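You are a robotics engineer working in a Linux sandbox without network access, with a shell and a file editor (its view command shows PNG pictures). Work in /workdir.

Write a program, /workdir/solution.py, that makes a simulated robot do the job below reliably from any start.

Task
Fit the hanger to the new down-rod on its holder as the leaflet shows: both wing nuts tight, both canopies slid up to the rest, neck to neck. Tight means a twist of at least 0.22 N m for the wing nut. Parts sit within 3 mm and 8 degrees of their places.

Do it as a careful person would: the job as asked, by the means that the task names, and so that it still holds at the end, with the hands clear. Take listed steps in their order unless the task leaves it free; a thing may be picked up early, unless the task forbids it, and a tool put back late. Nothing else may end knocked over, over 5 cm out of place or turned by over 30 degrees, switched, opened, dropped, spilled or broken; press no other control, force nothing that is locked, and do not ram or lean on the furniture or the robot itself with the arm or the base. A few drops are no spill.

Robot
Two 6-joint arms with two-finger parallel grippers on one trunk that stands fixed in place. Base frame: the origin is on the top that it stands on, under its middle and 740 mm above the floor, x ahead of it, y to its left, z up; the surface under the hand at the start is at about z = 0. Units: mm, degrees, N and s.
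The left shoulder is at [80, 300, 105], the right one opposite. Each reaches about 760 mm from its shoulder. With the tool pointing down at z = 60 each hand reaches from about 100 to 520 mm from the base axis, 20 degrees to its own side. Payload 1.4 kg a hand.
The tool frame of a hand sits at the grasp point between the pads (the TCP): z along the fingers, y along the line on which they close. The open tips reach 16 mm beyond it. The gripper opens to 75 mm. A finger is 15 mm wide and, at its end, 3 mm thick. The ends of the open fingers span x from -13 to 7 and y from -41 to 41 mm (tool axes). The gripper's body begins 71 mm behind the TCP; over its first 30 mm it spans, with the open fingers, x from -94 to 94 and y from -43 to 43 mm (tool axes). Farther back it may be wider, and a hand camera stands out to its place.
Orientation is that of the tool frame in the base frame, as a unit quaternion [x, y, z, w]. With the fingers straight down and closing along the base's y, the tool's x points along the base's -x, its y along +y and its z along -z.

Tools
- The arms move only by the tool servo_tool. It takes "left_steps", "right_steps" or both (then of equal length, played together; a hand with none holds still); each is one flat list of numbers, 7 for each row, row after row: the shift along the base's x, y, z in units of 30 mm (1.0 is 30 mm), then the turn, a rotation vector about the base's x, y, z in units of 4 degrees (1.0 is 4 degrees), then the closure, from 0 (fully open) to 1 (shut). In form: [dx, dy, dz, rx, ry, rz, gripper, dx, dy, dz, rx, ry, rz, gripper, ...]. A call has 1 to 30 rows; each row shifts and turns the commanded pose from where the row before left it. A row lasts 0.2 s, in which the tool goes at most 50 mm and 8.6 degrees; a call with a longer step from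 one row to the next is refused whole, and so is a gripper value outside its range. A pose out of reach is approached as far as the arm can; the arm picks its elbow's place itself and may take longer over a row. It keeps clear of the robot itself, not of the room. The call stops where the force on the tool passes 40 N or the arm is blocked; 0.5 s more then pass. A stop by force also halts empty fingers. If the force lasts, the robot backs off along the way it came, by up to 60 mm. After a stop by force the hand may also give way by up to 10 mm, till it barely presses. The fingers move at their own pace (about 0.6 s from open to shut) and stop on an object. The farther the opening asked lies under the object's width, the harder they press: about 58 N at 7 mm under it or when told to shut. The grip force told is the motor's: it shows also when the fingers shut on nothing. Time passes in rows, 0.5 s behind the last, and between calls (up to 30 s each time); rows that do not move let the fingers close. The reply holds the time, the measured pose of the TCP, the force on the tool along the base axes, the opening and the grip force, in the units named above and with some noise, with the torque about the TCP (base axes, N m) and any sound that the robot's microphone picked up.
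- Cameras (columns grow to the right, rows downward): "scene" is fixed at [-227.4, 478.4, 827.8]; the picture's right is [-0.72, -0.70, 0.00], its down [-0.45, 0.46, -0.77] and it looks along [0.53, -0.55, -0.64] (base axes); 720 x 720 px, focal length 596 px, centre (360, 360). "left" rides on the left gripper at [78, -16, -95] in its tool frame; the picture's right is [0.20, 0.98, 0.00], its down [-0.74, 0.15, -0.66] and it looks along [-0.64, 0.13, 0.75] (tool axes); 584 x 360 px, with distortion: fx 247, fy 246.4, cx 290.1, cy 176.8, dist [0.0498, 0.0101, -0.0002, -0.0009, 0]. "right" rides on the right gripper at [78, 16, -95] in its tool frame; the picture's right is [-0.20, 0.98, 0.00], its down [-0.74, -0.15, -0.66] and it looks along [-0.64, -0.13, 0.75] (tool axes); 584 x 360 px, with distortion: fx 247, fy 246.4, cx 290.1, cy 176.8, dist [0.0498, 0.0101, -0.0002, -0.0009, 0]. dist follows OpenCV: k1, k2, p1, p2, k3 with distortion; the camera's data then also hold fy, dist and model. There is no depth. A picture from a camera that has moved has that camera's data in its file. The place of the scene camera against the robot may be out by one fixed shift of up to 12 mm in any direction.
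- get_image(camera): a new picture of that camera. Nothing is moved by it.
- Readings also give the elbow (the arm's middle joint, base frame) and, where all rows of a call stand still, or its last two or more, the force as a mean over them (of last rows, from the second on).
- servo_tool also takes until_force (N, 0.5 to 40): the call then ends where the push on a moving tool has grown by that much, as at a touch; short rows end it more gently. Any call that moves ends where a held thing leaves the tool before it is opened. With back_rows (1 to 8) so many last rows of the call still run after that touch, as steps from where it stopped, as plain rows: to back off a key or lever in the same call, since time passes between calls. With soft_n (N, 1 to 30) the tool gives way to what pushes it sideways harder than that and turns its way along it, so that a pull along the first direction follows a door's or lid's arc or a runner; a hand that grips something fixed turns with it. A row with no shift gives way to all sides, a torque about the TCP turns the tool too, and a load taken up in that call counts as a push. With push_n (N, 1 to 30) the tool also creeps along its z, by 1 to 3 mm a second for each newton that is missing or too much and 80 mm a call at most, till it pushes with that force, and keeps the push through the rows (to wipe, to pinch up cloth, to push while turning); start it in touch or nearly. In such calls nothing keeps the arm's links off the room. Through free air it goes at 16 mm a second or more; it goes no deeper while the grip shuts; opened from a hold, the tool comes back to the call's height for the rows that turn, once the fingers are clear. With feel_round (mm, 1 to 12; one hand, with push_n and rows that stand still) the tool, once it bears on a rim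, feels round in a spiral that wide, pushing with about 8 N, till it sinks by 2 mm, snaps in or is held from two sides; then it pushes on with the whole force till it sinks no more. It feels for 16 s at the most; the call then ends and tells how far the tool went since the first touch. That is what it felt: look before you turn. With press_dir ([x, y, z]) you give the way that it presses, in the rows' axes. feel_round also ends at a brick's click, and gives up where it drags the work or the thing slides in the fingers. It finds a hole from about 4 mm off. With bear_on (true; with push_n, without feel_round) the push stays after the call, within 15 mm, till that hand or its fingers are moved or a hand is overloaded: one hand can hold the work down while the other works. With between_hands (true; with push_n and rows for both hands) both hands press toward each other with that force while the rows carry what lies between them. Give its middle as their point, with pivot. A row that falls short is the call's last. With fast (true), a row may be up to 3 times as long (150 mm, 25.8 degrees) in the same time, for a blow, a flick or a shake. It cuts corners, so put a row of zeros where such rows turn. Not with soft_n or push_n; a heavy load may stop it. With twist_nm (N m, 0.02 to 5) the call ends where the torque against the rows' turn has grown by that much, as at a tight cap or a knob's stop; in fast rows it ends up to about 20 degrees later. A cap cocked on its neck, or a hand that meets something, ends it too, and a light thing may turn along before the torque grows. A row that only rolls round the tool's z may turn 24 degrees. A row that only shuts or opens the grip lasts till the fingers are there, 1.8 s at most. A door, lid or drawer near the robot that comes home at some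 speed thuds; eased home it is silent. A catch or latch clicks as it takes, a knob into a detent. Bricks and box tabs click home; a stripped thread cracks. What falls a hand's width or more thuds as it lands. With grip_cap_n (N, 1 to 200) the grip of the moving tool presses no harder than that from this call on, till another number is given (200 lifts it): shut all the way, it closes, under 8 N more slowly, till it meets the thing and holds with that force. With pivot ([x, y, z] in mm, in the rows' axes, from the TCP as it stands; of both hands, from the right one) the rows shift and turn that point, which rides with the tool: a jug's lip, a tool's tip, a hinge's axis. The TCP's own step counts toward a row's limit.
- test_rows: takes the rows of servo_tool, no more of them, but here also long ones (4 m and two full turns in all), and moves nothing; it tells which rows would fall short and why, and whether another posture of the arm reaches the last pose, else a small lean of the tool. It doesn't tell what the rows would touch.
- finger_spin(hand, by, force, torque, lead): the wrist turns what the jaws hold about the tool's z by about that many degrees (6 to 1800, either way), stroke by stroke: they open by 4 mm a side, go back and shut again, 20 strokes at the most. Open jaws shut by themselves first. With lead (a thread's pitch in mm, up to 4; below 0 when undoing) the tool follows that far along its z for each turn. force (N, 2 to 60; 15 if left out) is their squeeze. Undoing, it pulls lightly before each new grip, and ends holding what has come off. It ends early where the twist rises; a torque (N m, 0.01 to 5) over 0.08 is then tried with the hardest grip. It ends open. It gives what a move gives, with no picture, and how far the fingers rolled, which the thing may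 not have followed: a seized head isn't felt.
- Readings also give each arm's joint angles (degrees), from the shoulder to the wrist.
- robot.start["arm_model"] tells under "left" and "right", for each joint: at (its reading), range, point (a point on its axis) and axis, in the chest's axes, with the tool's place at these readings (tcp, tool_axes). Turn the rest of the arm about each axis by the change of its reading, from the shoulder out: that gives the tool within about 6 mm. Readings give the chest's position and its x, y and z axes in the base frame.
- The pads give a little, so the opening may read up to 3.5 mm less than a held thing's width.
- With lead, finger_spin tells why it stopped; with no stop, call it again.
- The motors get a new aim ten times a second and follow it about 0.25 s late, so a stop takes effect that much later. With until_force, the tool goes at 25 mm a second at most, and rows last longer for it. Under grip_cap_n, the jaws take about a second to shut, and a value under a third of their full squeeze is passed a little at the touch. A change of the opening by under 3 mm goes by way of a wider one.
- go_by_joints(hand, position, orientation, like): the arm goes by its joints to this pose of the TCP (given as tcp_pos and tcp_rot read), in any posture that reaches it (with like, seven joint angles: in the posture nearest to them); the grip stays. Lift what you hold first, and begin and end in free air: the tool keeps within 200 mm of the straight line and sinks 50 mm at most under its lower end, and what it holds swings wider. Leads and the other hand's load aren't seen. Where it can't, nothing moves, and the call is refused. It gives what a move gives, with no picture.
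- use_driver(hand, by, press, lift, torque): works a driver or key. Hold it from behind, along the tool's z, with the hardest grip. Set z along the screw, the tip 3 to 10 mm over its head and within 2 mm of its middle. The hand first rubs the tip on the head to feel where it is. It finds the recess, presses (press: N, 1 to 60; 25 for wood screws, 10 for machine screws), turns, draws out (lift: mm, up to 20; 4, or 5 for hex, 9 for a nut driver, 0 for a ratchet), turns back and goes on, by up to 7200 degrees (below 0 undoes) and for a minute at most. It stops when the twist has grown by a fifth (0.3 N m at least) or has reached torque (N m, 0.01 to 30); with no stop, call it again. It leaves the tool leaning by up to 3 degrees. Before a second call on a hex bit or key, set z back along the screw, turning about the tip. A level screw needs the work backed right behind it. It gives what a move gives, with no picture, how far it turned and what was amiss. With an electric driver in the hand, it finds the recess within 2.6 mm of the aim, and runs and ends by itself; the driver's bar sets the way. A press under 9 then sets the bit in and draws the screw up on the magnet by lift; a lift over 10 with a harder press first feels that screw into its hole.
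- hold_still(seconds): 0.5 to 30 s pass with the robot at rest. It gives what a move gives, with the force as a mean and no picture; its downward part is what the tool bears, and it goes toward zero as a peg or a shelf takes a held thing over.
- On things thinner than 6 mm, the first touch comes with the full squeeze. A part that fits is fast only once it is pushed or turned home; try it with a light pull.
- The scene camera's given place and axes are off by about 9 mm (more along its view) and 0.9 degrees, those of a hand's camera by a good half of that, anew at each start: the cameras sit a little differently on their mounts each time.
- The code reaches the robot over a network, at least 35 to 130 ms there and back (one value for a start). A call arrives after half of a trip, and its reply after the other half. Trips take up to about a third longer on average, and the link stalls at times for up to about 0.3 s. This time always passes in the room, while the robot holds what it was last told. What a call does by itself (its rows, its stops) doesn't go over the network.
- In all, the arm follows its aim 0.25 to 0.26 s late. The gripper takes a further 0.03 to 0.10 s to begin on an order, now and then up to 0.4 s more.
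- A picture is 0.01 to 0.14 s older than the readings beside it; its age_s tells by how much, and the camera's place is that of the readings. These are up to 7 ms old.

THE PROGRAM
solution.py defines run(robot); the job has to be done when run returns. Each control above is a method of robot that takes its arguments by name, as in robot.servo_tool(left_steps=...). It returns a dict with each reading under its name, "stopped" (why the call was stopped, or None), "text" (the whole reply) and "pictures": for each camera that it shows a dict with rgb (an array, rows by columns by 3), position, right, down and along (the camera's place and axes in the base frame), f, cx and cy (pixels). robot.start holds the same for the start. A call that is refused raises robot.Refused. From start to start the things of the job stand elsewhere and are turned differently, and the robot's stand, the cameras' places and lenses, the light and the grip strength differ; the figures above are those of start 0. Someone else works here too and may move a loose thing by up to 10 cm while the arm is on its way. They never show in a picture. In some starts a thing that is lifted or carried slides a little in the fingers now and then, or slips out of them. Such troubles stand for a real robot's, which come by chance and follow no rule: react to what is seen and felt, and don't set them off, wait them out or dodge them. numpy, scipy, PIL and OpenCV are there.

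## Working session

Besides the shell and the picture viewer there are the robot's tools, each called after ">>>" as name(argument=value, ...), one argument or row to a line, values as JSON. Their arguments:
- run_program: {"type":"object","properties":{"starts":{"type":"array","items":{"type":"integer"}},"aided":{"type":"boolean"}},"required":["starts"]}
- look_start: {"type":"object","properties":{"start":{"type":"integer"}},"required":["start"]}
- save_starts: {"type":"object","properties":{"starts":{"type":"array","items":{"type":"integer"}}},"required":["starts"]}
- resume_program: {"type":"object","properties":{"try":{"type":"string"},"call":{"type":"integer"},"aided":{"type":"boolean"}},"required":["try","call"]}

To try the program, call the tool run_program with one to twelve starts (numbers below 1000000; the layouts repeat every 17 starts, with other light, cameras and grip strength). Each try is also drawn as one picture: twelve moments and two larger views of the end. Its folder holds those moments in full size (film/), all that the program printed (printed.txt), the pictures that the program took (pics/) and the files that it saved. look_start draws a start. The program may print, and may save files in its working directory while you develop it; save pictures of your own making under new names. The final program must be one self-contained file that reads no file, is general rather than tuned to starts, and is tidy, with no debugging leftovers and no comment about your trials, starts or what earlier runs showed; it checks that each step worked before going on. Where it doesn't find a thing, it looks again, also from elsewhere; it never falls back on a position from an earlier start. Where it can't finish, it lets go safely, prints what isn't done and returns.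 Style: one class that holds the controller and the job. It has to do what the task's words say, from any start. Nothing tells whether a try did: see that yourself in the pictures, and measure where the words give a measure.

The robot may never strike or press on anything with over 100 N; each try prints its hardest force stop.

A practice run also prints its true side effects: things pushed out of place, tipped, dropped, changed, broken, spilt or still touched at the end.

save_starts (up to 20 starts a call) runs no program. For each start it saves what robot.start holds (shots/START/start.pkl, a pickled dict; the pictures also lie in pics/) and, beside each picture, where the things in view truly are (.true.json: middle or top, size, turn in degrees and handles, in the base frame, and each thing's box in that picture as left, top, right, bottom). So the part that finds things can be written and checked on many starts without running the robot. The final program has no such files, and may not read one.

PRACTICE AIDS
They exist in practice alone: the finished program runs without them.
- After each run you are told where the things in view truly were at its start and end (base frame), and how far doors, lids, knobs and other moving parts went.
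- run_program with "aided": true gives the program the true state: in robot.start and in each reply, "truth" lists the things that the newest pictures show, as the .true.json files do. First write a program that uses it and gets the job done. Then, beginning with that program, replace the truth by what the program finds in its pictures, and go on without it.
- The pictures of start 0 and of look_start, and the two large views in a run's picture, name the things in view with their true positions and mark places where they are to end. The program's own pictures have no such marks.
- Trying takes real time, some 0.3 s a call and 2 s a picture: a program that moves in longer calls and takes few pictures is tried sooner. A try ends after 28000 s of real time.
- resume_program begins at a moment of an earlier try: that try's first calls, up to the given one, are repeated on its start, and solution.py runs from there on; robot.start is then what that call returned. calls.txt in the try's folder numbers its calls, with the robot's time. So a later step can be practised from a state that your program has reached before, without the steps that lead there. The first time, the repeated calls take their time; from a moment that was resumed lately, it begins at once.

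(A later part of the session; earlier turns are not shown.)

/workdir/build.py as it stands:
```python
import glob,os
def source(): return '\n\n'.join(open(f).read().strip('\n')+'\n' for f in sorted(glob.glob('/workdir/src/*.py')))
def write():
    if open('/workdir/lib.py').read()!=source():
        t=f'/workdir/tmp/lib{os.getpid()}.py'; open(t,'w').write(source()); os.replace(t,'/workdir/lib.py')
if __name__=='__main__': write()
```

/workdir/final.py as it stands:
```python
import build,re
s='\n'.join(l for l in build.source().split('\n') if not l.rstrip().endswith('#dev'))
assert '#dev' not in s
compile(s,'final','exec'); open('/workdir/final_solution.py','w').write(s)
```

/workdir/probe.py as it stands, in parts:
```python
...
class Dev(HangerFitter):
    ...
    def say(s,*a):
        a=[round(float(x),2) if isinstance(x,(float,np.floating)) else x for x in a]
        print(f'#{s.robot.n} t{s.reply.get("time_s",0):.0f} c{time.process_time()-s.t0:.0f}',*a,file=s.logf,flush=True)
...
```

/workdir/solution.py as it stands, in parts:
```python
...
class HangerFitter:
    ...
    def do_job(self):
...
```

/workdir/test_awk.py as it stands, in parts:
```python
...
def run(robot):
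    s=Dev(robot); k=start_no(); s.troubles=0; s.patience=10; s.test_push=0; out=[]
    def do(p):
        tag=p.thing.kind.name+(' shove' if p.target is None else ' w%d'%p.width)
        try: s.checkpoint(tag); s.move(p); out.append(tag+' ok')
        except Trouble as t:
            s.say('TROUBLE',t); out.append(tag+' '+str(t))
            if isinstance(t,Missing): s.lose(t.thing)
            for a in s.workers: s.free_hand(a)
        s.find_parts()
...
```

```bash
cd /workdir; grep -E 'found|PLAN' runs/029_start1275/log.txt | tr -s ' ' | cut -c1-120; cat drive.py; cd an; time python plantest.py 0 2 3 6 9 10 2>&1 | tail -30 | cut -c1-220
```

```text
#86 t169 c25 found canopy [-107.83 -661.41 26.14] 0.74 False
#86 t169 c26 found canopy [ -17.29 -360.11 26.51] 0.64 False
#94 t191 c27 found rod [-209. -233.1 8.45] 0.97 True
#94 t191 c28 found strap [-104.8 -242.18 1.25] 0.96 False
#94 t191 c28 found strap [-144.63 1.45 13.39] 0.96 False
#94 t191 c28 found reel [120.73 316.7 8.53] 0.74 False
#94 t191 c28 found washer [-32.01 173.49 8.82] 0.96 False
#94 t191 c29 found washer [-129.42 141.12 8.82] 0.97 False
#94 t191 c29 found bolt [-205.26 256.44 21.18] 0.8 False
#94 t191 c30 found bolt [ 7.18 33.39 20.98] 0.77 False
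#94 t191 c30 found wing nut [-251.16 127.24 8.9 ] 0.89 False
#94 t191 c30 found wing nut [-76. -86.42 8.76] 0.89 False
#94 t191 c31 found bush [96.54 84.53 9.09] 0.79 False
import sys; sys.path.insert(0,'/workdir')
from probe import *
import traceback
def run(robot):
    s=Dev(robot); k=start_no(); s.troubles=0; s.patience=10; s.test_push=0
    try: s.do_job(); s.say('END')
    except Exception: s.say(traceback.format_exc()); print(traceback.format_exc()[-300:])
    print('fitted',sum(map(bool,s.fitted)),'troubles',s.troubles)
0 bolt l0.8>[AWK w7.8/16.8 tilt14 lean0 lead-0.3 left0]|bush l2.2>|WAY nopy r0.5> 13.4
2 bolt l5.1|bush l2.1>|WAY nopy r0.4>|SHOVE r-2.2 way[-32.    -0.06   0.  ] z[-0. -0. -1.] at[-134.15 -153.5    22.  ](22s)| nut r50.4>(25s)[AWK w38.6/47.6 tilt14 lean-0 lead-0.1 left66]| nut l3.0>(25s)[AWK w38.6/47.6 ti
3 rod r2.6>| nut l1.0>[AWK w3.6/22.6 tilt24 lean-7 lead-0.0 left0]|nopy r1.7>|nopy r2.6>[AWK w3.0/25.0 tilt28 lean26 lead0.0 left58] 17.5
6 WAY nopy r1.1>|WAY  nut r2.4>(9s)[AWK w3.6/12.6 tilt31 lean7 lead0.2 left0]|rod r1.1>|nopy l2.2> 21.5
9  nut l0.4>[AWK w38.6/47.6 tilt23 lean-3 lead0.1 left0]|nopy r1.7>|nopy r3.8>[AWK w3.0/25.0 tilt35 lean-21 lead0.0 left56] 17.4
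10 WAY nopy r1.3>| nut r0.9>[AWK w3.6/17.6 tilt32 lean1 lead-0.0 left0]|nopy r4.6>|nopy r4.4* 13.3
real	2m40.779s
user	2m38.158s
sys	0m0.444s
```

```bash
cd /workdir; python - <<'E'
s=open('test_awk.py').read()
s=s.replace("""    def do(p):""","""    if k in (1205,1199):
        try: s.do_job(); s.say('END')
        except Exception: s.say(traceback.format_exc()); print(traceback.format_exc()[-300:])
        return print('fitted',sum(map(bool,s.fitted)),'troubles',s.troubles)
    def do(p):""")
open('test_awk.py','w').write(s)
E
python build.py; cp test_awk.py solution.py
```

```text
(no output)
```

>>> run_program(
  starts=[1277,1294,1311,1328,1345,1205,1199],
  aided=true,
)

```text
start 1277: the program ran to its end; ended at 343 s after 156 calls; force stops 0; side effects: none; picture: runs/030_start1277/film.png
truly, at the start (base frame, mm): hanger bolt middle [457.0, 183.0, 21.0], turned -1.0 degrees; hanger bolt middle [387.0, -289.0, 21.0], turned 118.0 degrees; hanger strap middle [309.0, -97.0, 14.0], turned -100.0 degrees; new down-rod middle [354.0, -549.0, 9.0], turned -87.0 degrees; brass bush middle [479.0, -45.0, 9.0], turned 35.0 degrees; rubber reel middle [405.0, -134.0, 9.0], turned -148.0 degrees; hanger strap middle [303.0, -239.0, 9.0], turned -90.0 degrees; wide washer middle [403.0, 118.0, 9.0], turned -93.0 degrees; wide washer middle [333.0, 48.0, 13.0], turned -60.0 degrees; new canopy middle [409.0, -372.0, 26.0], turned -98.0 degrees; new canopy middle [602.0, -620.0, 26.0], turned 93.0 degrees; wing nut middle [423.0, -20.0, 6.0], turned -144.0 degrees; wing nut middle [209.0, -96.0, 9.0], turned -168.0 degrees; yellow plug middle [399.0, 242.0, 7.0], turned -90.0 degrees; yellow plug middle [399.0, 358.0, 7.0], turned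 -90.0 degrees; yellow test lead middle [287.0, 300.0, 3.0]
truly, at the end (base frame, mm): hanger bolt middle [457.0, 183.0, 21.0], turned -1.0 degrees; hanger bolt middle [387.0, -289.0, 21.0], turned 118.0 degrees; hanger strap middle [309.0, -97.0, 14.0], turned -100.0 degrees; new down-rod middle [354.0, -549.0, 9.0], turned -87.0 degrees; brass bush middle [479.0, -45.0, 9.0], turned 35.0 degrees; rubber reel middle [405.0, -134.0, 9.0], turned -148.0 degrees; hanger strap middle [303.0, -239.0, 9.0], turned -90.0 degrees; wide washer middle [403.0, 118.0, 9.0], turned -93.0 degrees; wide washer middle [333.0, 48.0, 13.0], turned -60.0 degrees; new canopy middle [431.0, -418.0, 26.0], turned 117.0 degrees; new canopy middle [602.0, -620.0, 26.0], turned 93.0 degrees; wing nut middle [179.0, 32.0, 9.0], turned 139.0 degrees; wing nut middle [209.0, -96.0, 9.0], turned -168.0 degrees; yellow test lead middle [287.0, 300.0, 3.0]; yellow plug middle [399.0, 242.0, 7.0], turned -90.0 degrees; yellow plug middle [399.0, 358.0, 7.0], turned -90.0 degrees
wing nut w38 the wing nut is not where it should be | wing nut w38 ok

start 1294: the program ran to its end; ended at 372 s after 163 calls; force stops 0; side effects: none; picture: runs/030_start1294/film.png
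truly, at the start (base frame, mm): hanger bolt middle [457.0, 183.0, 21.0], turned -1.0 degrees; hanger bolt middle [387.0, -289.0, 21.0], turned 118.0 degrees; hanger strap middle [309.0, -97.0, 14.0], turned -100.0 degrees; new down-rod middle [354.0, -549.0, 9.0], turned -87.0 degrees; brass bush middle [479.0, -45.0, 9.0], turned 35.0 degrees; rubber reel middle [405.0, -134.0, 9.0], turned -148.0 degrees; hanger strap middle [303.0, -239.0, 9.0], turned -90.0 degrees; wide washer middle [403.0, 118.0, 9.0], turned -93.0 degrees; wide washer middle [333.0, 48.0, 13.0], turned -60.0 degrees; new canopy middle [409.0, -372.0, 26.0], turned -98.0 degrees; new canopy middle [602.0, -620.0, 26.0], turned 93.0 degrees; wing nut middle [423.0, -20.0, 6.0], turned -144.0 degrees; wing nut middle [209.0, -96.0, 9.0], turned -168.0 degrees; yellow plug middle [399.0, 242.0, 7.0], turned -90.0 degrees; yellow plug middle [399.0, 358.0, 7.0], turned -90.0 degrees; yellow test lead middle [287.0, 300.0, 3.0]
truly, at the end (base frame, mm): hanger bolt middle [457.0, 183.0, 21.0], turned -1.0 degrees; hanger bolt middle [387.0, -289.0, 21.0], turned 118.0 degrees; hanger strap middle [309.0, -97.0, 14.0], turned -100.0 degrees; new down-rod middle [354.0, -549.0, 9.0], turned -87.0 degrees; brass bush middle [479.0, -45.0, 9.0], turned 35.0 degrees; rubber reel middle [405.0, -134.0, 9.0], turned -148.0 degrees; hanger strap middle [303.0, -239.0, 9.0], turned -90.0 degrees; wide washer middle [403.0, 118.0, 9.0], turned -93.0 degrees; wide washer middle [333.0, 48.0, 13.0], turned -60.0 degrees; new canopy middle [446.0, -439.0, 26.0], turned -52.0 degrees; new canopy middle [602.0, -620.0, 26.0], turned 93.0 degrees; wing nut middle [162.0, 61.0, 9.0], turned 156.0 degrees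; wing nut middle [209.0, -96.0, 9.0], turned -168.0 degrees; yellow test lead middle [287.0, 300.0, 3.0]; black plug middle [399.0, 417.0, 7.0], turned -90.0 degrees; yellow plug middle [399.0, 358.0, 7.0], turned -90.0 degrees
wing nut w38 ok | wing nut w38 ok

start 1311: the program ran to its end; ended at 373 s after 167 calls; force stops 0; side effects: none; picture: runs/030_start1311/film.png
truly, at the start (base frame, mm): hanger bolt middle [457.0, 183.0, 21.0], turned -1.0 degrees; hanger bolt middle [387.0, -289.0, 21.0], turned 118.0 degrees; hanger strap middle [309.0, -97.0, 14.0], turned -100.0 degrees; new down-rod middle [354.0, -549.0, 9.0], turned -87.0 degrees; rubber reel middle [405.0, -134.0, 9.0], turned -148.0 degrees; hanger strap middle [303.0, -239.0, 9.0], turned -90.0 degrees; wide washer middle [403.0, 118.0, 9.0], turned -93.0 degrees; wide washer middle [333.0, 48.0, 13.0], turned -60.0 degrees; new canopy middle [409.0, -372.0, 26.0], turned -98.0 degrees; new canopy middle [602.0, -620.0, 26.0], turned 93.0 degrees; wing nut middle [423.0, -20.0, 6.0], turned -144.0 degrees; wing nut middle [209.0, -96.0, 9.0], turned -168.0 degrees; yellow plug middle [399.0, 242.0, 7.0], turned -90.0 degrees; yellow plug middle [399.0, 358.0, 7.0], turned -90.0 degrees; yellow test lead middle [287.0, 300.0, 3.0]; black plug middle [399.0, 417.0, 7.0], turned -90.0 degrees
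truly, at the end (base frame, mm): hanger bolt middle [457.0, 183.0, 21.0], turned -1.0 degrees; hanger bolt middle [387.0, -289.0, 21.0], turned 118.0 degrees; hanger strap middle [309.0, -97.0, 14.0], turned -100.0 degrees; new down-rod middle [354.0, -549.0, 9.0], turned -87.0 degrees; brass bush middle [479.0, -45.0, 9.0], turned 35.0 degrees; rubber reel middle [405.0, -134.0, 9.0], turned -148.0 degrees; hanger strap middle [303.0, -239.0, 9.0], turned -90.0 degrees; wide washer middle [403.0, 118.0, 9.0], turned -93.0 degrees; wide washer middle [333.0, 48.0, 13.0], turned -60.0 degrees; new canopy middle [409.0, -372.0, 26.0], turned -98.0 degrees; new canopy middle [602.0, -620.0, 26.0], turned 93.0 degrees; wing nut middle [182.0, 38.0, 9.0], turned 141.0 degrees; wing nut middle [209.0, -96.0, 9.0], turned -168.0 degrees; yellow test lead middle [287.0, 300.0, 3.0]; black plug middle [399.0, 417.0, 7.0], turned -90.0 degrees; yellow plug middle [399.0, 358.0, 7.0], turned -90.0 degrees
wing nut w38 ok | wing nut w38 ok

start 1328: the program ran to its end; ended at 390 s after 171 calls; force stops 0; side effects: none; picture: runs/030_start1328/film.png
truly, at the start (base frame, mm): hanger bolt middle [457.0, 183.0, 21.0], turned -1.0 degrees; hanger bolt middle [387.0, -289.0, 21.0], turned 118.0 degrees; hanger strap middle [309.0, -97.0, 14.0], turned -100.0 degrees; new down-rod middle [354.0, -549.0, 9.0], turned -87.0 degrees; brass bush middle [479.0, -45.0, 9.0], turned 35.0 degrees; rubber reel middle [405.0, -134.0, 9.0], turned -148.0 degrees; hanger strap middle [303.0, -239.0, 9.0], turned -90.0 degrees; wide washer middle [403.0, 118.0, 9.0], turned -93.0 degrees; wide washer middle [333.0, 48.0, 13.0], turned -60.0 degrees; new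 canopy middle [409.0, -372.0, 26.0], turned -98.0 degrees; new canopy middle [602.0, -620.0, 26.0], turned 93.0 degrees; wing nut middle [423.0, -20.0, 6.0], turned -144.0 degrees; wing nut middle [209.0, -96.0, 9.0], turned -168.0 degrees; yellow plug middle [399.0, 242.0, 7.0], turned -90.0 degrees; yellow plug middle [399.0, 358.0, 7.0], turned -90.0 degrees; yellow test lead middle [287.0, 300.0, 3.0]
truly, at the end (base frame, mm): hanger bolt middle [457.0, 183.0, 21.0], turned -1.0 degrees; hanger bolt middle [387.0, -289.0, 21.0], turned 118.0 degrees; hanger strap middle [309.0, -97.0, 14.0], turned -100.0 degrees; new down-rod middle [354.0, -549.0, 9.0], turned -87.0 degrees; brass bush middle [479.0, -45.0, 9.0], turned 35.0 degrees; rubber reel middle [405.0, -134.0, 9.0], turned -148.0 degrees; hanger strap middle [303.0, -239.0, 9.0], turned -90.0 degrees; wide washer middle [403.0, 118.0, 9.0], turned -93.0 degrees; wide washer middle [333.0, 48.0, 13.0], turned -60.0 degrees; new canopy middle [431.0, -456.0, 26.0], turned 105.0 degrees; new canopy middle [602.0, -620.0, 26.0], turned 93.0 degrees; wing nut middle [162.0, 58.0, 9.0], turned 144.0 degrees; wing nut middle [209.0, -96.0, 9.0], turned -168.0 degrees; yellow test lead middle [287.0, 300.0, 3.0]; black plug middle [399.0, 417.0, 7.0], turned -90.0 degrees; yellow plug middle [399.0, 358.0, 7.0], turned -90.0 degrees
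wing nut w38 the wing nut is not where it should be | wing nut w38 ok

start 1345: the program ran to its end; ended at 387 s after 166 calls; force stops 0; side effects: none; picture: runs/030_start1345/film.png
truly, at the start (base frame, mm): hanger bolt middle [457.0, 183.0, 21.0], turned -1.0 degrees; hanger bolt middle [387.0, -289.0, 21.0], turned 118.0 degrees; hanger strap middle [309.0, -97.0, 14.0], turned -100.0 degrees; new down-rod middle [354.0, -549.0, 9.0], turned -87.0 degrees; rubber reel middle [405.0, -134.0, 9.0], turned -148.0 degrees; hanger strap middle [303.0, -239.0, 9.0], turned -90.0 degrees; wide washer middle [403.0, 118.0, 9.0], turned -93.0 degrees; wide washer middle [333.0, 48.0, 13.0], turned -60.0 degrees; new canopy middle [409.0, -372.0, 26.0], turned -98.0 degrees; new canopy middle [602.0, -620.0, 26.0], turned 93.0 degrees; wing nut middle [209.0, -96.0, 9.0], turned -168.0 degrees; yellow plug middle [399.0, 242.0, 7.0], turned -90.0 degrees; yellow plug middle [399.0, 358.0, 7.0], turned -90.0 degrees; yellow test lead middle [287.0, 300.0, 3.0]; black plug middle [399.0, 417.0, 7.0], turned -90.0 degrees; hanger leaflet middle [606.0, -250.0, 214.0], turned -90.0 degrees
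truly, at the end (base frame, mm): hanger bolt middle [457.0, 183.0, 21.0], turned -1.0 degrees; hanger bolt middle [387.0, -289.0, 21.0], turned 118.0 degrees; hanger strap middle [309.0, -97.0, 14.0], turned -100.0 degrees; new down-rod middle [354.0, -549.0, 9.0], turned -87.0 degrees; brass bush middle [479.0, -45.0, 9.0], turned 35.0 degrees; rubber reel middle [405.0, -134.0, 9.0], turned -148.0 degrees; hanger strap middle [303.0, -239.0, 9.0], turned -90.0 degrees; wide washer middle [333.0, 48.0, 13.0], turned -60.0 degrees; new canopy middle [409.0, -372.0, 26.0], turned -98.0 degrees; new canopy middle [602.0, -620.0, 26.0], turned 93.0 degrees; wing nut middle [162.0, 60.0, 9.0], turned 163.0 degrees; wing nut middle [209.0, -96.0, 9.0], turned -168.0 degrees; yellow test lead middle [287.0, 300.0, 3.0]; black plug middle [399.0, 417.0, 7.0], turned -90.0 degrees; yellow plug middle [399.0, 358.0, 7.0], turned -90.0 degrees; hanger leaflet middle [606.0, -250.0, 214.0], turned -90.0 degrees
wing nut w38 ok | wing nut w38 ok

start 1205: the program ran to its end; ended at 1154 s after 592 calls; force stops 0; side effects: none; picture: runs/030_start1205/film.png
truly, at the start (base frame, mm): hanger bolt middle [154.0, -44.0, 21.0], turned -18.0 degrees; hanger bolt middle [586.0, 107.0, 21.0], turned 93.0 degrees; hanger strap middle [262.0, -162.0, 2.0], turned -99.0 degrees; new down-rod middle [241.0, -495.0, 12.0], turned -180.0 degrees; brass bush middle [508.0, 21.0, 17.0], turned -68.0 degrees; rubber reel middle [633.0, 22.0, 9.0], turned -169.0 degrees; hanger strap middle [351.0, -129.0, 8.0], turned -81.0 degrees; wide washer middle [413.0, 38.0, 9.0], turned -78.0 degrees; wide washer middle [395.0, 83.0, 9.0], turned -91.0 degrees;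 new canopy middle [426.0, -618.0, 26.0], turned -84.0 degrees; new canopy middle [442.0, -387.0, 26.0], turned 158.0 degrees; wing nut middle [560.0, 57.0, 9.0], turned 50.0 degrees; yellow plug middle [399.0, 242.0, 7.0], turned -90.0 degrees; yellow plug middle [399.0, 358.0, 7.0], turned -90.0 degrees; yellow test lead middle [287.0, 300.0, 3.0]; black plug middle [399.0, 417.0, 7.0], turned -90.0 degrees
truly, at the end (base frame, mm): hanger bolt middle [460.0, -86.0, 56.0], turned 147.0 degrees; hanger bolt middle [460.0, -150.0, 56.0], turned 90.0 degrees; hanger strap middle [460.0, -117.0, 42.0], turned 90.0 degrees; new down-rod middle [460.0, -284.0, 53.0], turned -90.0 degrees; brass bush middle [461.0, -86.0, 53.0], turned -83.0 degrees; rubber reel middle [633.0, 22.0, 9.0], turned -169.0 degrees; hanger strap middle [351.0, -129.0, 8.0], turned -81.0 degrees; new canopy middle [426.0, -618.0, 26.0], turned -84.0 degrees; new canopy middle [163.0, -646.0, 26.0], turned 3.0 degrees; wing nut middle [560.0, 57.0, 9.0], turned 50.0 degrees; wing nut middle [522.0, 213.0, 9.0], turned 170.0 degrees; yellow test lead middle [287.0, 300.0, 3.0]; yellow plug middle [399.0, 242.0, 7.0], turned -90.0 degrees
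Setback with the outer bolt: the bolt is not where it should be.
Setback with the rod: the arm was stopped on its way.
Setback with the rod: the arm was stopped on its way.
Setback with the rod: the rod has slipped.
Setback with the rod: the rod is not where it should be.
Setback with the reel: no way was found to take the reel.
Setback with the reel: no way was found to take the reel.
Setback with the reel: no way was found to take the reel.
Setback with the reel: no way was found to take the reel.
Setback with the reel: no way was found to take the reel.
Stopped: no way was found to take the reel
Not fitted: the reel, the upper strap, the outer washer, the inner washer, the inner wing nut, the outer wing nut, the first canopy, the second canopy
fitted 5 troubles 11

start 1199: the program ran to its end; ended at 1400 s after 834 calls; force stops 0; side effects: none; picture: runs/030_start1199/film.png
truly, at the start (base frame, mm): hanger bolt middle [522.0, 421.0, 29.0], turned -106.0 degrees; hanger bolt middle [438.0, 448.0, 29.0], turned 37.0 degrees; hanger strap middle [255.0, 202.0, 2.0], turned -73.0 degrees; new down-rod middle [148.0, 100.0, 9.0], turned -104.0 degrees; brass bush middle [330.0, 583.0, 9.0], turned 29.0 degrees; rubber reel middle [394.0, 151.0, 9.0], turned -77.0 degrees; hanger strap middle [369.0, 63.0, 2.0], turned -79.0 degrees; wide washer middle [411.0, 507.0, 9.0], turned -55.0 degrees; wide washer middle [359.0, 441.0, 9.0], turned -71.0 degrees; new canopy middle [393.0, -214.0, 26.0], turned -108.0 degrees; wing nut middle [495.0, 613.0, 9.0], turned 141.0 degrees; wing nut middle [575.0, 423.0, 9.0], turned 28.0 degrees; yellow test lead middle [287.0, 700.0, 3.0]; yellow plug middle [399.0, 642.0, 7.0], turned -90.0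 degrees; yellow plug middle [399.0, 758.0, 7.0], turned -90.0 degrees; black plug middle [399.0, 817.0, 7.0], turned -90.0 degrees
truly, at the end (base frame, mm): hanger strap middle [460.0, 282.0, 42.0], turned 90.0 degrees; new down-rod middle [460.0, 115.0, 53.0], turned -90.0 degrees; rubber reel middle [460.0, 314.0, 52.0], turned -48.0 degrees; hanger strap middle [460.0, 282.0, 63.0], turned 90.0 degrees; wide washer middle [460.0, 250.0, 66.0], turned -96.0 degrees; wide washer middle [460.0, 314.0, 66.0], turned -85.0 degrees; new canopy middle [460.0, 15.0, 52.0], turned 88.0 degrees; new canopy middle [460.0, 69.0, 52.0], turned -90.0 degrees; wing nut middle [460.0, 250.0, 76.0], turned 103.0 degrees; hanger leaflet middle [606.0, 150.0, 214.0], turned -90.0 degrees
Setback with the inner bolt: the bolt is not where it should be.
The hanger and both canopies are fitted.
fitted 13 troubles 1
```

```bash
cd /workdir; python build.py && python final.py && python chk.py final_solution.py | tail -5; cp final_solution.py solution.py; cp final_solution.py final_031.py; rm -rf src_031; cp -r src src_031; wc solution.py; awk 'length>120' solution.py | wc -l; df -h /workdir | tail -1
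```

```text
unused globals {'on_thread', 'run'}
self? set()
unused methods set()
rec? {'grasps.items', 'grasps.values', 'found.append'}
long lines []
  3100  19886 165877 solution.py
0
/dev/vda        252G  8.8G   73G  11% /
```

>>> run_program(
  starts=[1360,1361,1362,1363,1364,1365,1366,1367,1368,1369,1370,1371],
)

```text
start 1360: the program ran to its end; ended at 1441 s after 831 calls; force stops 0; side effects: none; picture: runs/031_start1360/film.png
truly, at the start (base frame, mm): hanger bolt middle [467.0, 48.0, 21.0], turned 70.0 degrees; hanger strap middle [315.0, 15.0, 14.0], turned -77.0 degrees; new down-rod middle [251.0, -219.0, 9.0], turned 81.0 degrees; brass bush middle [555.0, 98.0, 9.0], turned 55.0 degrees; rubber reel middle [579.0, 330.0, 9.0], turned -83.0 degrees; hanger strap middle [355.0, -228.0, 2.0], turned -81.0 degrees; wide washer middle [428.0, 187.0, 9.0], turned -98.0 degrees; wide washer middle [331.0, 155.0, 9.0], turned -66.0 degrees; new canopy middle [438.0, -401.0, 26.0], turned 11.0 degrees; wing nut middle [209.0, 141.0, 9.0], turned -107.0 degrees; wing nut middle [384.0, -72.0, 9.0], turned 161.0 degrees; yellow plug middle [399.0, 342.0, 7.0], turned -90.0 degrees; yellow test lead middle [287.0, 400.0, 3.0]; yellow plug middle [399.0, 458.0, 7.0], turned -90.0 degrees; hanger leaflet middle [606.0, -150.0, 214.0], turned -90.0 degrees; black plug middle [399.0, 517.0, 7.0], turned -90.0 degrees
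truly, at the end (base frame, mm): hanger bolt middle [460.0, -50.0, 56.0], turned -95.0 degrees; hanger bolt middle [460.0, 14.0, 56.0], turned 88.0 degrees; hanger strap middle [460.0, -18.0, 42.0], turned -90.0 degrees; new down-rod middle [461.0, -185.0, 53.0], turned -90.0 degrees; rubber reel middle [460.0, 14.0, 52.0], turned -113.0 degrees; hanger strap middle [460.0, -18.0, 63.0], turned 90.0 degrees; wide washer middle [460.0, -50.0, 66.0], turned 34.0 degrees; wide washer middle [460.0, 14.0, 66.0], turned 96.0 degrees; new canopy middle [461.0, -285.0, 52.0], turned 90.0 degrees; new canopy middle [461.0, -232.0, 52.0], turned -90.0 degrees; wing nut middle [460.0, 14.0, 76.0], turned -124.0 degrees; wing nut middle [460.0, -50.0, 76.0], turned 135.0 degrees; hanger leaflet middle [606.0, -150.0, 214.0], turned -90.0 degrees; yellow test lead middle [287.0, 400.0, 3.0]
Setback with the inner washer: the washer lies badly in the fingers.
The hanger and both canopies are fitted.

start 1361: the program ran to its end; ended at 1423 s after 827 calls; force stops 0; side effects: none; picture: runs/031_start1361/film.png
truly, at the start (base frame, mm): hanger bolt middle [197.0, 239.0, 21.0], turned -169.0 degrees; hanger bolt middle [232.0, 170.0, 21.0], turned -157.0 degrees; hanger strap middle [400.0, 294.0, 2.0], turned -100.0 degrees; new down-rod middle [407.0, -78.0, 9.0], turned 75.0 degrees; brass bush middle [471.0, 369.0, 9.0], turned 97.0 degrees; rubber reel middle [505.0, 566.0, 14.0], turned -43.0 degrees; hanger strap middle [369.0, 150.0, 2.0], turned -113.0 degrees; wide washer middle [351.0, 506.0, 9.0], turned -65.0 degrees; wide washer middle [421.0, 512.0, 9.0], turned -108.0 degrees; new canopy middle [217.0, -195.0, 26.0], turned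 -67.0 degrees; new canopy middle [332.0, -291.0, 26.0], turned -59.0 degrees; wing nut middle [579.0, 472.0, 9.0], turned -26.0 degrees; yellow test lead middle [287.0, 700.0, 3.0]; yellow plug middle [399.0, 642.0, 7.0], turned -90.0 degrees; black plug middle [399.0, 817.0, 7.0], turned -90.0 degrees
truly, at the end (base frame, mm): hanger strap middle [460.0, 281.0, 42.0], turned 89.0 degrees; new down-rod middle [461.0, 115.0, 53.0], turned 90.0 degrees; rubber reel middle [460.0, 313.0, 52.0], turned 137.0 degrees; hanger strap middle [460.0, 282.0, 63.0], turned 90.0 degrees; wide washer middle [460.0, 250.0, 66.0], turned 35.0 degrees; wide washer middle [460.0, 314.0, 66.0], turned 7.0 degrees; new canopy middle [461.0, 15.0, 52.0], turned 90.0 degrees; new canopy middle [461.0, 68.0, 52.0], turned -90.0 degrees; wing nut middle [460.0, 250.0, 76.0], turned 25.0 degrees; wing nut middle [460.0, 314.0, 76.0], turned -82.0 degrees; hanger leaflet middle [606.0, 150.0, 214.0], turned -90.0 degrees
Setback with the outer wing nut: the wing nut is not where it should be.
Setback with the first canopy: the canopy is not where it should be.
The hanger and both canopies are fitted.

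start 1362: the program ran to its end; ended at 1820 s after 1036 calls; force stops 0; side effects: none; picture: runs/031_start1362/film.png
truly, at the start (base frame, mm): hanger bolt middle [457.0, 183.0, 21.0], turned -1.0 degrees; hanger bolt middle [387.0, -289.0, 21.0], turned 118.0 degrees; hanger strap middle [309.0, -97.0, 14.0], turned -100.0 degrees; new down-rod middle [354.0, -549.0, 9.0], turned -87.0 degrees; brass bush middle [479.0, -45.0, 9.0], turned 35.0 degrees; rubber reel middle [405.0, -134.0, 9.0], turned -148.0 degrees; hanger strap middle [303.0, -239.0, 9.0], turned -90.0 degrees; wide washer middle [403.0, 118.0, 9.0], turned -93.0 degrees; wide washer middle [333.0, 48.0, 13.0], turned -60.0 degrees; new canopy middle [409.0, -372.0, 26.0], turned -98.0 degrees; new canopy middle [602.0, -620.0, 26.0], turned 93.0 degrees; wing nut middle [423.0, -20.0, 6.0], turned -144.0 degrees; wing nut middle [209.0, -96.0, 9.0], turned -168.0 degrees; yellow plug middle [399.0, 242.0, 7.0], turned -90.0 degrees; yellow plug middle [399.0, 358.0, 7.0], turned -90.0 degrees; yellow test lead middle [287.0, 300.0, 3.0]
truly, at the end (base frame, mm): hanger strap middle [460.0, -118.0, 42.0], turned 89.0 degrees; new down-rod middle [460.0, -285.0, 53.0], turned -90.0 degrees; hanger strap middle [460.0, -118.0, 63.0], turned 90.0 degrees; new canopy middle [461.0, -332.0, 52.0], turned -90.0 degrees; new canopy middle [461.0, -385.0, 52.0], turned 90.0 degrees; wing nut middle [460.0, -86.0, 76.0], turned 120.0 degrees; hanger leaflet middle [606.0, -250.0, 214.0], turned -90.0 degrees; yellow test lead middle [287.0, 300.0, 3.0]; yellow plug middle [399.0, 358.0, 7.0], turned -90.0 degrees; yellow plug middle [399.0, 242.0, 7.0], turned -90.0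 degrees
Setback with the reel: the reel is not where it should be.
Setback with the second canopy: the canopy does not go onto its place.
Setback with the second canopy: the canopy is not where it should be.
The hanger and both canopies are fitted.

start 1363: the program ran to its end; ended at 1561 s after 882 calls; force stops 0; side effects: none; picture: runs/031_start1363/film.png
truly, at the start (base frame, mm): hanger bolt middle [248.0, 262.0, 21.0], turned -30.0 degrees; hanger bolt middle [361.0, 518.0, 29.0], turned 29.0 degrees; hanger strap middle [408.0, 216.0, 2.0], turned -103.0 degrees; new down-rod middle [313.0, -259.0, 9.0], turned -26.0 degrees; brass bush middle [360.0, 303.0, 9.0], turned -158.0 degrees; rubber reel middle [451.0, 482.0, 17.0], turned 80.0 degrees; hanger strap middle [363.0, 79.0, 3.0], turned -61.0 degrees; wide washer middle [379.0, 475.0, 9.0], turned -66.0 degrees; wide washer middle [320.0, 455.0, 9.0], turned -95.0 degrees; new canopy middle [141.0, 11.0, 26.0], turned -98.0 degrees; new canopy middle [594.0, -340.0, 26.0], turned 134.0 degrees; yellow test lead middle [287.0, 700.0, 3.0]; yellow plug middle [399.0, 642.0, 7.0], turned -90.0 degrees; yellow plug middle [399.0, 758.0, 7.0], turned -90.0 degrees; black plug middle [399.0, 817.0, 7.0], turned -90.0 degrees
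truly, at the end (base frame, mm): hanger bolt middle [460.0, 314.0, 56.0], turned -155.0 degrees; hanger bolt middle [460.0, 250.0, 56.0], turned -36.0 degrees; hanger strap middle [460.0, 283.0, 42.0], turned 89.0 degrees; new down-rod middle [460.0, 116.0, 53.0], turned 90.0 degrees; rubber reel middle [461.0, 314.0, 52.0], turned -148.0 degrees; hanger strap middle [460.0, 282.0, 63.0], turned 90.0 degrees; wide washer middle [460.0, 314.0, 66.0], turned -84.0 degrees; wide washer middle [461.0, 250.0, 66.0], turned -50.0 degrees; new canopy middle [460.0, 69.0, 52.0], turned -90.0 degrees; new canopy middle [460.0, 15.0, 52.0], turned 90.0 degrees; wing nut middle [460.0, 250.0, 76.0], turned -89.0 degrees; wing nut middle [460.0, 314.0, 76.0], turned -89.0 degrees; hanger leaflet middle [606.0, 150.0, 214.0], turned -90.0 degrees
The hanger and both canopies are fitted.

start 1364: the program ran to its end; ended at 1547 s after 895 calls; force stops 0; side effects: none; picture: runs/031_start1364/film.png
truly, at the start (base frame, mm): hanger bolt middle [222.0, 381.0, 21.0], turned 122.0 degrees; hanger bolt middle [603.0, 511.0, 21.0], turned 138.0 degrees; hanger strap middle [261.0, 225.0, 2.0], turned -88.0 degrees; new down-rod middle [153.0, 13.0, 9.0], turned 117.0 degrees; brass bush middle [449.0, 486.0, 17.0], turned -31.0 degrees; rubber reel middle [414.0, 303.0, 9.0], turned -94.0 degrees; hanger strap middle [386.0, 67.0, 2.0], turned -66.0 degrees; wide washer middle [309.0, 494.0, 9.0], turned -123.0 degrees; wide washer middle [357.0, 512.0, 9.0], turned -88.0 degrees; new canopy middle [362.0, -3.0, 26.0], turned 28.0 degrees; new canopy middle [412.0, -343.0, 26.0], turned 100.0 degrees; wing nut middle [363.0, 583.0, 9.0], turned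 -101.0 degrees; wing nut middle [401.0, 215.0, 9.0], turned 92.0 degrees; yellow test lead middle [287.0, 700.0, 3.0]; yellow plug middle [399.0, 642.0, 7.0], turned -90.0 degrees; yellow plug middle [399.0, 758.0, 7.0], turned -90.0 degrees
truly, at the end (base frame, mm): hanger strap middle [460.0, 282.0, 42.0], turned -91.0 degrees; new down-rod middle [461.0, 115.0, 53.0], turned 90.0 degrees; rubber reel middle [460.0, 314.0, 52.0], turned -51.0 degrees; hanger strap middle [460.0, 282.0, 63.0], turned 90.0 degrees; wide washer middle [460.0, 250.0, 66.0], turned -5.0 degrees; wide washer middle [460.0, 314.0, 66.0], turned -126.0 degrees; new canopy middle [461.0, 69.0, 52.0], turned -90.0 degrees; new canopy middle [461.0, 15.0, 52.0], turned 90.0 degrees; wing nut middle [460.0, 250.0, 76.0], turned -64.0 degrees; wing nut middle [460.0, 314.0, 76.0], turned 91.0 degrees; hanger leaflet middle [606.0, 150.0, 214.0], turned -90.0 degrees; yellow plug middle [399.0, 642.0, 7.0], turned -90.0 degrees
Setback with the upper strap: the strap has slipped.
Setback with the inner washer: the washer is not where it should be.
The hanger and both canopies are fitted.

start 1365: the program ran to its end; ended at 2061 s after 1215 calls; force stops 0; side effects: none; picture: runs/031_start1365/film.png
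truly, at the start (base frame, mm): hanger bolt middle [403.0, 335.0, 29.0], turned -5.0 degrees; hanger bolt middle [468.0, 479.0, 21.0], turned -68.0 degrees; hanger strap middle [276.0, 187.0, 2.0], turned -99.0 degrees; new down-rod middle [175.0, -94.0, 9.0], turned 114.0 degrees; brass bush middle [346.0, 301.0, 17.0], turned 178.0 degrees; rubber reel middle [447.0, 92.0, 17.0], turned 92.0 degrees; hanger strap middle [324.0, -17.0, 4.0], turned -105.0 degrees; wide washer middle [402.0, 403.0, 9.0], turned -82.0 degrees; wide washer middle [337.0, 353.0, 9.0], turned -87.0 degrees; new canopy middle [448.0, -50.0, 26.0], turned -4.0 degrees; new canopy middle [345.0, -446.0, 26.0], turned -150.0 degrees; wing nut middle [414.0, 496.0, 9.0], turned 79.0 degrees; wing nut middle [511.0, 532.0, 9.0], turned 111.0 degrees; yellow plug middle [399.0, 542.0, 7.0], turned -90.0 degrees; hanger leaflet middle [606.0, 50.0, 214.0], turned -90.0 degrees; yellow test lead middle [287.0, 600.0, 3.0]
truly, at the end (base frame, mm): hanger strap middle [460.0, 182.0, 42.0], turned -91.0 degrees; new down-rod middle [460.0, 15.0, 53.0], turned 90.0 degrees; rubber reel middle [460.0, 214.0, 52.0], turned -13.0 degrees; hanger strap middle [460.0, 182.0, 63.0], turned -91.0 degrees; wide washer middle [460.0, 214.0, 66.0], turned -96.0 degrees; wide washer middle [460.0, 150.0, 66.0], turned -111.0 degrees; new canopy middle [461.0, -31.0, 52.0], turned -90.0 degrees; new canopy middle [461.0, -85.0, 52.0], turned 90.0 degrees; wing nut middle [460.0, 150.0, 76.0], turned 99.0 degrees; wing nut middle [460.0, 214.0, 76.0], turned 93.0 degrees; hanger leaflet middle [606.0, 50.0, 214.0], turned -90.0 degrees
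Setback with the rod: the rod is not where it should be.
Setback with the rod: a place is out of reach.
Setback with the rod: the rod is not where it should be.
Setback with the rod: a place is out of reach.
Setback with the rod: there is no room for the hand.
Setback with the rod: the rod does not go onto its place.
Setback with the upper strap: the strap has slipped.
Setback with the outer washer: the washer has slipped.
The hanger and both canopies are fitted.

start 1366: the program ran to its end; ended at 1557 s after 906 calls; force stops 0; side effects: none; picture: runs/031_start1366/film.png
truly, at the start (base frame, mm): hanger bolt middle [449.0, 437.0, 21.0], turned 110.0 degrees; hanger bolt middle [404.0, 20.0, 5.0], turned -179.0 degrees; hanger strap middle [287.0, 159.0, 2.0], turned -106.0 degrees; new down-rod middle [354.0, -338.0, 9.0], turned 105.0 degrees; brass bush middle [203.0, 320.0, 9.0], turned 87.0 degrees; rubber reel middle [409.0, 186.0, 9.0], turned -136.0 degrees; hanger strap middle [314.0, -44.0, 9.0], turned -84.0 degrees; wide washer middle [337.0, 359.0, 13.0], turned -113.0 degrees; wide washer middle [395.0, 356.0, 9.0], turned -81.0 degrees; new canopy middle [467.0, -118.0, 26.0], turned 97.0 degrees; new canopy middle [111.0, -158.0, 26.0], turned -60.0 degrees; wing nut middle [227.0, 446.0, 9.0], turned 136.0 degrees; wing nut middle [486.0, 58.0, 17.0], turned 178.0 degrees; yellow plug middle [399.0, 492.0, 7.0], turned -90.0 degrees; yellow test lead middle [287.0, 550.0, 3.0]; yellow plug middle [399.0, 608.0, 7.0], turned -90.0 degrees
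truly, at the end (base frame, mm): hanger bolt middle [460.0, 100.0, 56.0], turned -156.0 degrees; hanger strap middle [460.0, 132.0, 42.0], turned 89.0 degrees; new down-rod middle [461.0, -35.0, 53.0], turned -90.0 degrees; hanger strap middle [460.0, 132.0, 63.0], turned -91.0 degrees; wide washer middle [461.0, 100.0, 66.0], turned 16.0 degrees; new canopy middle [461.0, -81.0, 52.0], turned -90.0 degrees; new canopy middle [461.0, -135.0, 52.0], turned 90.0 degrees; wing nut middle [460.0, 100.0, 76.0], turned 96.0 degrees; hanger leaflet middle [606.0, 0.0, 214.0], turned -90.0 degrees; yellow test lead middle [287.0, 550.0, 3.0]; yellow plug middle [399.0, 492.0, 7.0], turned -90.0 degrees; yellow plug middle [399.0, 608.0, 7.0], turned -90.0 degrees; black plug middle [399.0, 667.0, 7.0], turned -90.0 degrees
Setback with the inner washer: the washer is not where it should be.
The hanger and both canopies are fitted.

start 1367: the program ran to its end; ended at 1324 s after 822 calls; force stops 0; side effects: none; picture: runs/031_start1367/film.png
truly, at the start (base frame, mm): hanger bolt middle [570.0, -7.0, 21.0], turned 134.0 degrees; hanger bolt middle [260.0, -219.0, 21.0], turned -129.0 degrees; hanger strap middle [269.0, -356.0, 2.0], turned -81.0 degrees; new down-rod middle [181.0, -676.0, 9.0], turned 61.0 degrees; brass bush middle [312.0, -21.0, 9.0], turned 83.0 degrees; rubber reel middle [600.0, -108.0, 9.0], turned 96.0 degrees; hanger strap middle [384.0, -519.0, 2.0], turned -72.0 degrees; wide washer middle [385.0, -88.0, 9.0], turned -62.0 degrees; wide washer middle [378.0, -163.0, 9.0], turned -106.0 degrees; new canopy middle [438.0, -694.0, 26.0], turned 129.0 degrees; new canopy middle [342.0, -783.0, 26.0], turned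 101.0 degrees; wing nut middle [503.0, 18.0, 9.0], turned -18.0 degrees; wing nut middle [448.0, -128.0, 17.0], turned -70.0 degrees; black plug middle [399.0, 217.0, 7.0], turned -90.0 degrees; yellow plug middle [399.0, 158.0, 7.0], turned -90.0 degrees; hanger leaflet middle [606.0, -450.0, 214.0], turned -90.0 degrees
truly, at the end (base frame, mm): hanger bolt middle [460.0, -350.0, 56.0], turned 84.0 degrees; hanger strap middle [460.0, -318.0, 42.0], turned -91.0 degrees; new down-rod middle [461.0, -485.0, 53.0], turned 90.0 degrees; brass bush middle [460.0, -286.0, 53.0], turned -145.0 degrees; rubber reel middle [460.0, -285.0, 53.0], turned 21.0 degrees; hanger strap middle [460.0, -318.0, 63.0], turned 90.0 degrees; wide washer middle [460.0, -286.0, 66.0], turned -127.0 degrees; wide washer middle [460.0, -350.0, 66.0], turned -55.0 degrees; new canopy middle [461.0, -531.0, 52.0], turned -90.0 degrees; new canopy middle [461.0, -586.0, 52.0], turned 90.0 degrees; wing nut middle [460.0, -286.0, 76.0], turned -22.0 degrees; wing nut middle [460.0, -350.0, 76.0], turned -131.0 degrees; hanger leaflet middle [606.0, -450.0, 214.0], turned -90.0 degrees
The hanger and both canopies are fitted.

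start 1368: the program ran to its end; ended at 1428 s after 868 calls; force stops 0; side effects: none; picture: runs/031_start1368/film.png
truly, at the start (base frame, mm): hanger bolt middle [373.0, 346.0, 29.0], turned 179.0 degrees; hanger bolt middle [190.0, 194.0, 21.0], turned 144.0 degrees; hanger strap middle [274.0, 205.0, 2.0], turned -107.0 degrees; new down-rod middle [156.0, -71.0, 9.0], turned 85.0 degrees; rubber reel middle [396.0, 207.0, 9.0], turned 26.0 degrees; hanger strap middle [326.0, -19.0, 4.0], turned -80.0 degrees; wide washer middle [421.0, 341.0, 9.0], turned -116.0 degrees; wide washer middle [361.0, 387.0, 9.0], turned -63.0 degrees; new canopy middle [428.0, -336.0, 26.0], turned -44.0 degrees; new canopy middle [398.0, -183.0, 26.0], turned 22.0 degrees; wing nut middle [329.0, 495.0, 9.0], turned -56.0 degrees; wing nut middle [593.0, 360.0, 9.0], turned 138.0 degrees; yellow plug middle [399.0, 542.0, 7.0], turned -90.0 degrees; hanger leaflet middle [606.0, 50.0, 214.0], turned -90.0 degrees; yellow test lead middle [287.0, 600.0, 3.0]; yellow plug middle [399.0, 658.0, 7.0], turned -90.0 degrees
truly, at the end (base frame, mm): hanger bolt middle [460.0, 150.0, 56.0], turned 144.0 degrees; hanger strap middle [460.0, 181.0, 42.0], turned -90.0 degrees; new down-rod middle [460.0, 15.0, 53.0], turned 90.0 degrees; rubber reel middle [460.0, 214.0, 53.0], turned -108.0 degrees; hanger strap middle [460.0, 182.0, 63.0], turned -89.0 degrees; wide washer middle [461.0, 150.0, 66.0], turned -154.0 degrees; wide washer middle [460.0, 215.0, 66.0], turned 89.0 degrees; new canopy middle [460.0, -31.0, 52.0], turned -90.0 degrees; wing nut middle [460.0, 150.0, 76.0], turned -108.0 degrees; wing nut middle [460.0, 214.0, 76.0],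 turned -128.0 degrees; hanger leaflet middle [606.0, 50.0, 214.0], turned -90.0 degrees; yellow plug middle [399.0, 542.0, 7.0], turned -90.0 degrees
The hanger and both canopies are fitted.

start 1369: the program ran to its end; ended at 1477 s after 876 calls; force stops 0; side effects: none; picture: runs/031_start1369/film.png
truly, at the start (base frame, mm): hanger bolt middle [522.0, 421.0, 29.0], turned -106.0 degrees; hanger bolt middle [438.0, 448.0, 29.0], turned 37.0 degrees; hanger strap middle [255.0, 202.0, 2.0], turned -73.0 degrees; new down-rod middle [148.0, 100.0, 9.0], turned -104.0 degrees; brass bush middle [330.0, 583.0, 9.0], turned 29.0 degrees; rubber reel middle [394.0, 151.0, 9.0], turned -77.0 degrees; hanger strap middle [369.0, 63.0, 2.0], turned -79.0 degrees; wide washer middle [411.0, 507.0, 9.0], turned -55.0 degrees; wide washer middle [359.0, 441.0, 9.0], turned -71.0 degrees; new canopy middle [579.0, -187.0, 26.0], turned -145.0 degrees; new canopy middle [393.0, -214.0, 26.0], turned -108.0 degrees; wing nut middle [495.0, 613.0, 9.0], turned 141.0 degrees; wing nut middle [575.0, 423.0, 9.0], turned 28.0 degrees; yellow test lead middle [287.0, 700.0, 3.0]; yellow plug middle [399.0, 642.0, 7.0], turned -90.0 degrees; black plug middle [399.0, 817.0, 7.0], turned -90.0 degrees
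truly, at the end (base frame, mm): hanger strap middle [460.0, 282.0, 42.0], turned 89.0 degrees; new down-rod middle [461.0, 115.0, 53.0], turned -90.0 degrees; rubber reel middle [460.0, 314.0, 52.0], turned 164.0 degrees; hanger strap middle [461.0, 282.0, 63.0], turned 90.0 degrees; wide washer middle [460.0, 314.0, 66.0], turned 100.0 degrees; wide washer middle [461.0, 250.0, 66.0], turned 125.0 degrees; new canopy middle [461.0, 15.0, 52.0], turned 89.0 degrees; new canopy middle [461.0, 68.0, 52.0], turned -90.0 degrees; wing nut middle [460.0, 250.0, 76.0], turned 104.0 degrees; wing nut middle [460.0, 314.0, 76.0], turned 104.0 degrees; hanger leaflet middle [606.0, 150.0, 214.0], turned -90.0 degrees
The hanger and both canopies are fitted.

start 1370: the program ran to its end; ended at 1408 s after 817 calls; force stops 0; side effects: none; picture: runs/031_start1370/film.png
truly, at the start (base frame, mm): hanger bolt middle [326.0, -245.0, 21.0], turned -67.0 degrees; hanger bolt middle [441.0, -197.0, 21.0], turned -161.0 degrees; hanger strap middle [336.0, -351.0, 2.0], turned -80.0 degrees; new down-rod middle [115.0, -601.0, 9.0], turned -59.0 degrees; brass bush middle [371.0, -202.0, 9.0], turned -39.0 degrees; rubber reel middle [158.0, -227.0, 9.0], turned 0.0 degrees; hanger strap middle [225.0, -394.0, 2.0], turned -76.0 degrees; wide washer middle [260.0, -37.0, 17.0], turned -90.0 degrees; wide washer middle [326.0, -119.0, 9.0], turned -65.0 degrees; new canopy middle [366.0, -506.0, 26.0], turned 34.0 degrees; new canopy middle [391.0, -773.0, 26.0], turned 3.0 degrees; wing nut middle [358.0, -63.0, 17.0], turned 35.0 degrees; wing nut middle [559.0, -112.0, 9.0], turned 150.0 degrees; black plug middle [349.0, 267.0, 7.0], turned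 -90.0 degrees; yellow plug middle [349.0, 208.0, 7.0], turned -90.0 degrees; hanger leaflet middle [556.0, -400.0, 214.0], turned -90.0 degrees
truly, at the end (base frame, mm): hanger bolt middle [410.0, -300.0, 56.0], turned -35.0 degrees; hanger strap middle [410.0, -268.0, 42.0], turned 89.0 degrees; new down-rod middle [411.0, -435.0, 53.0], turned -90.0 degrees; brass bush middle [410.0, -236.0, 53.0], turned -55.0 degrees; rubber reel middle [410.0, -236.0, 52.0], turned 133.0 degrees; hanger strap middle [410.0, -267.0, 63.0], turned -90.0 degrees; wide washer middle [410.0, -235.0, 66.0], turned -83.0 degrees; wide washer middle [411.0, -300.0, 66.0], turned 94.0 degrees; new canopy middle [411.0, -482.0, 52.0], turned -90.0 degrees; new canopy middle [411.0, -536.0, 52.0], turned 91.0 degrees; wing nut middle [410.0, -300.0, 76.0], turned -66.0 degrees; wing nut middle [410.0, -236.0, 76.0], turned 105.0 degrees; hanger leaflet middle [556.0, -400.0, 214.0], turned -90.0 degrees; yellow plug middle [349.0, 208.0, 7.0], turned -90.0 degrees; yellow test lead middle [237.0, 150.0, 3.0]
Setback with the upper strap: the strap is not where it should be.
The hanger and both canopies are fitted.

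start 1371: the program ran to its end; ended at 1487 s after 913 calls; force stops 0; side effects: none; picture: runs/031_start1371/film.png
truly, at the start (base frame, mm): hanger bolt middle [508.0, 359.0, 21.0], turned -3.0 degrees; hanger strap middle [385.0, 82.0, 2.0], turned -119.0 degrees; new down-rod middle [269.0, -196.0, 9.0], turned -6.0 degrees; brass bush middle [397.0, 216.0, 17.0], turned 127.0 degrees; rubber reel middle [462.0, 341.0, 9.0], turned -91.0 degrees; hanger strap middle [271.0, -30.0, 2.0], turned -87.0 degrees; wide washer middle [357.0, 270.0, 9.0], turned -115.0 degrees; wide washer middle [359.0, 189.0, 9.0], turned -99.0 degrees; new canopy middle [414.0, -370.0, 26.0], turned 99.0 degrees; new canopy middle [381.0, -453.0, 26.0], turned 64.0 degrees; wing nut middle [207.0, 137.0, 9.0], turned 88.0 degrees; wing nut middle [478.0, 108.0, 9.0], turned 124.0 degrees; yellow plug middle [399.0, 392.0, 7.0], turned -90.0 degrees; yellow test lead middle [287.0, 450.0, 3.0]; yellow plug middle [399.0, 508.0, 7.0], turned -90.0 degrees; hanger leaflet middle [606.0, -100.0, 214.0], turned -90.0 degrees
truly, at the end (base frame, mm): hanger bolt middle [460.0, 64.0, 56.0], turned -36.0 degrees; hanger bolt middle [460.0, 0.0, 56.0], turned 85.0 degrees; hanger strap middle [460.0, 32.0, 63.0], turned 90.0 degrees; new down-rod middle [460.0, -135.0, 53.0], turned -90.0 degrees; rubber reel middle [460.0, 64.0, 52.0], turned -135.0 degrees; hanger strap middle [460.0, 32.0, 42.0], turned -90.0 degrees; wide washer middle [460.0, 65.0, 66.0], turned 0.0 degrees; wide washer middle [460.0, 0.0, 66.0], turned 100.0 degrees; new canopy middle [460.0, -181.0, 52.0], turned -90.0 degrees; new canopy middle [460.0, -235.0, 52.0], turned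 90.0 degrees; wing nut middle [460.0, 0.0, 76.0], turned 139.0 degrees; wing nut middle [460.0, 64.0, 76.0], turned -114.0 degrees; hanger leaflet middle [606.0, -100.0, 214.0], turned -90.0 degrees; yellow test lead middle [287.0, 450.0, 3.0]; yellow plug middle [399.0, 508.0, 7.0], turned -90.0 degrees; black plug middle [399.0, 567.0, 7.0], turned -90.0 degrees
Setback with the lower strap: the strap has slipped.
Setback with the rod: the arm was stopped on its way.
Setback with the inner washer: the washer is not where it should be.
The hanger and both canopies are fitted.
```

```bash
cd /workdir; ls runs/031_start1362 runs/031_start1362/film; ls runs/031_start1362/pics | tail -4; python - <<'E'
import cv2,glob,numpy as np
ims=[]
for k in range(1360,1372):
    f=sorted(glob.glob(f'runs/031_start{k}/pics/*.png'),key=lambda f:int(f.split('/')[-1].split('_')[0]))[-1]
    im=cv2.imread(f); im=cv2.resize(im,(584,360)); cv2.putText(im,str(k),(5,20),0,.7,(0,0,255),2); ims.append(im)
cv2.imwrite('tmp/a.png',np.vstack([np.hstack(ims[i:i+3]) for i in range(0,12,3)]))
E
```

```text
runs/031_start1362:
calls.txt
film
film.png
pics
printed.txt
solution.py

runs/031_start1362/film:
00_0s.png
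01_60s.png
02_114s.png
03_202s.png
04_283s.png
05_442s.png
06_609s.png
07_883s.png
08_1032s.png
09_1295s.png
10_1513s.png
11_1820s.png
994_right.json
994_right.png
997_right.json
997_right.png
```

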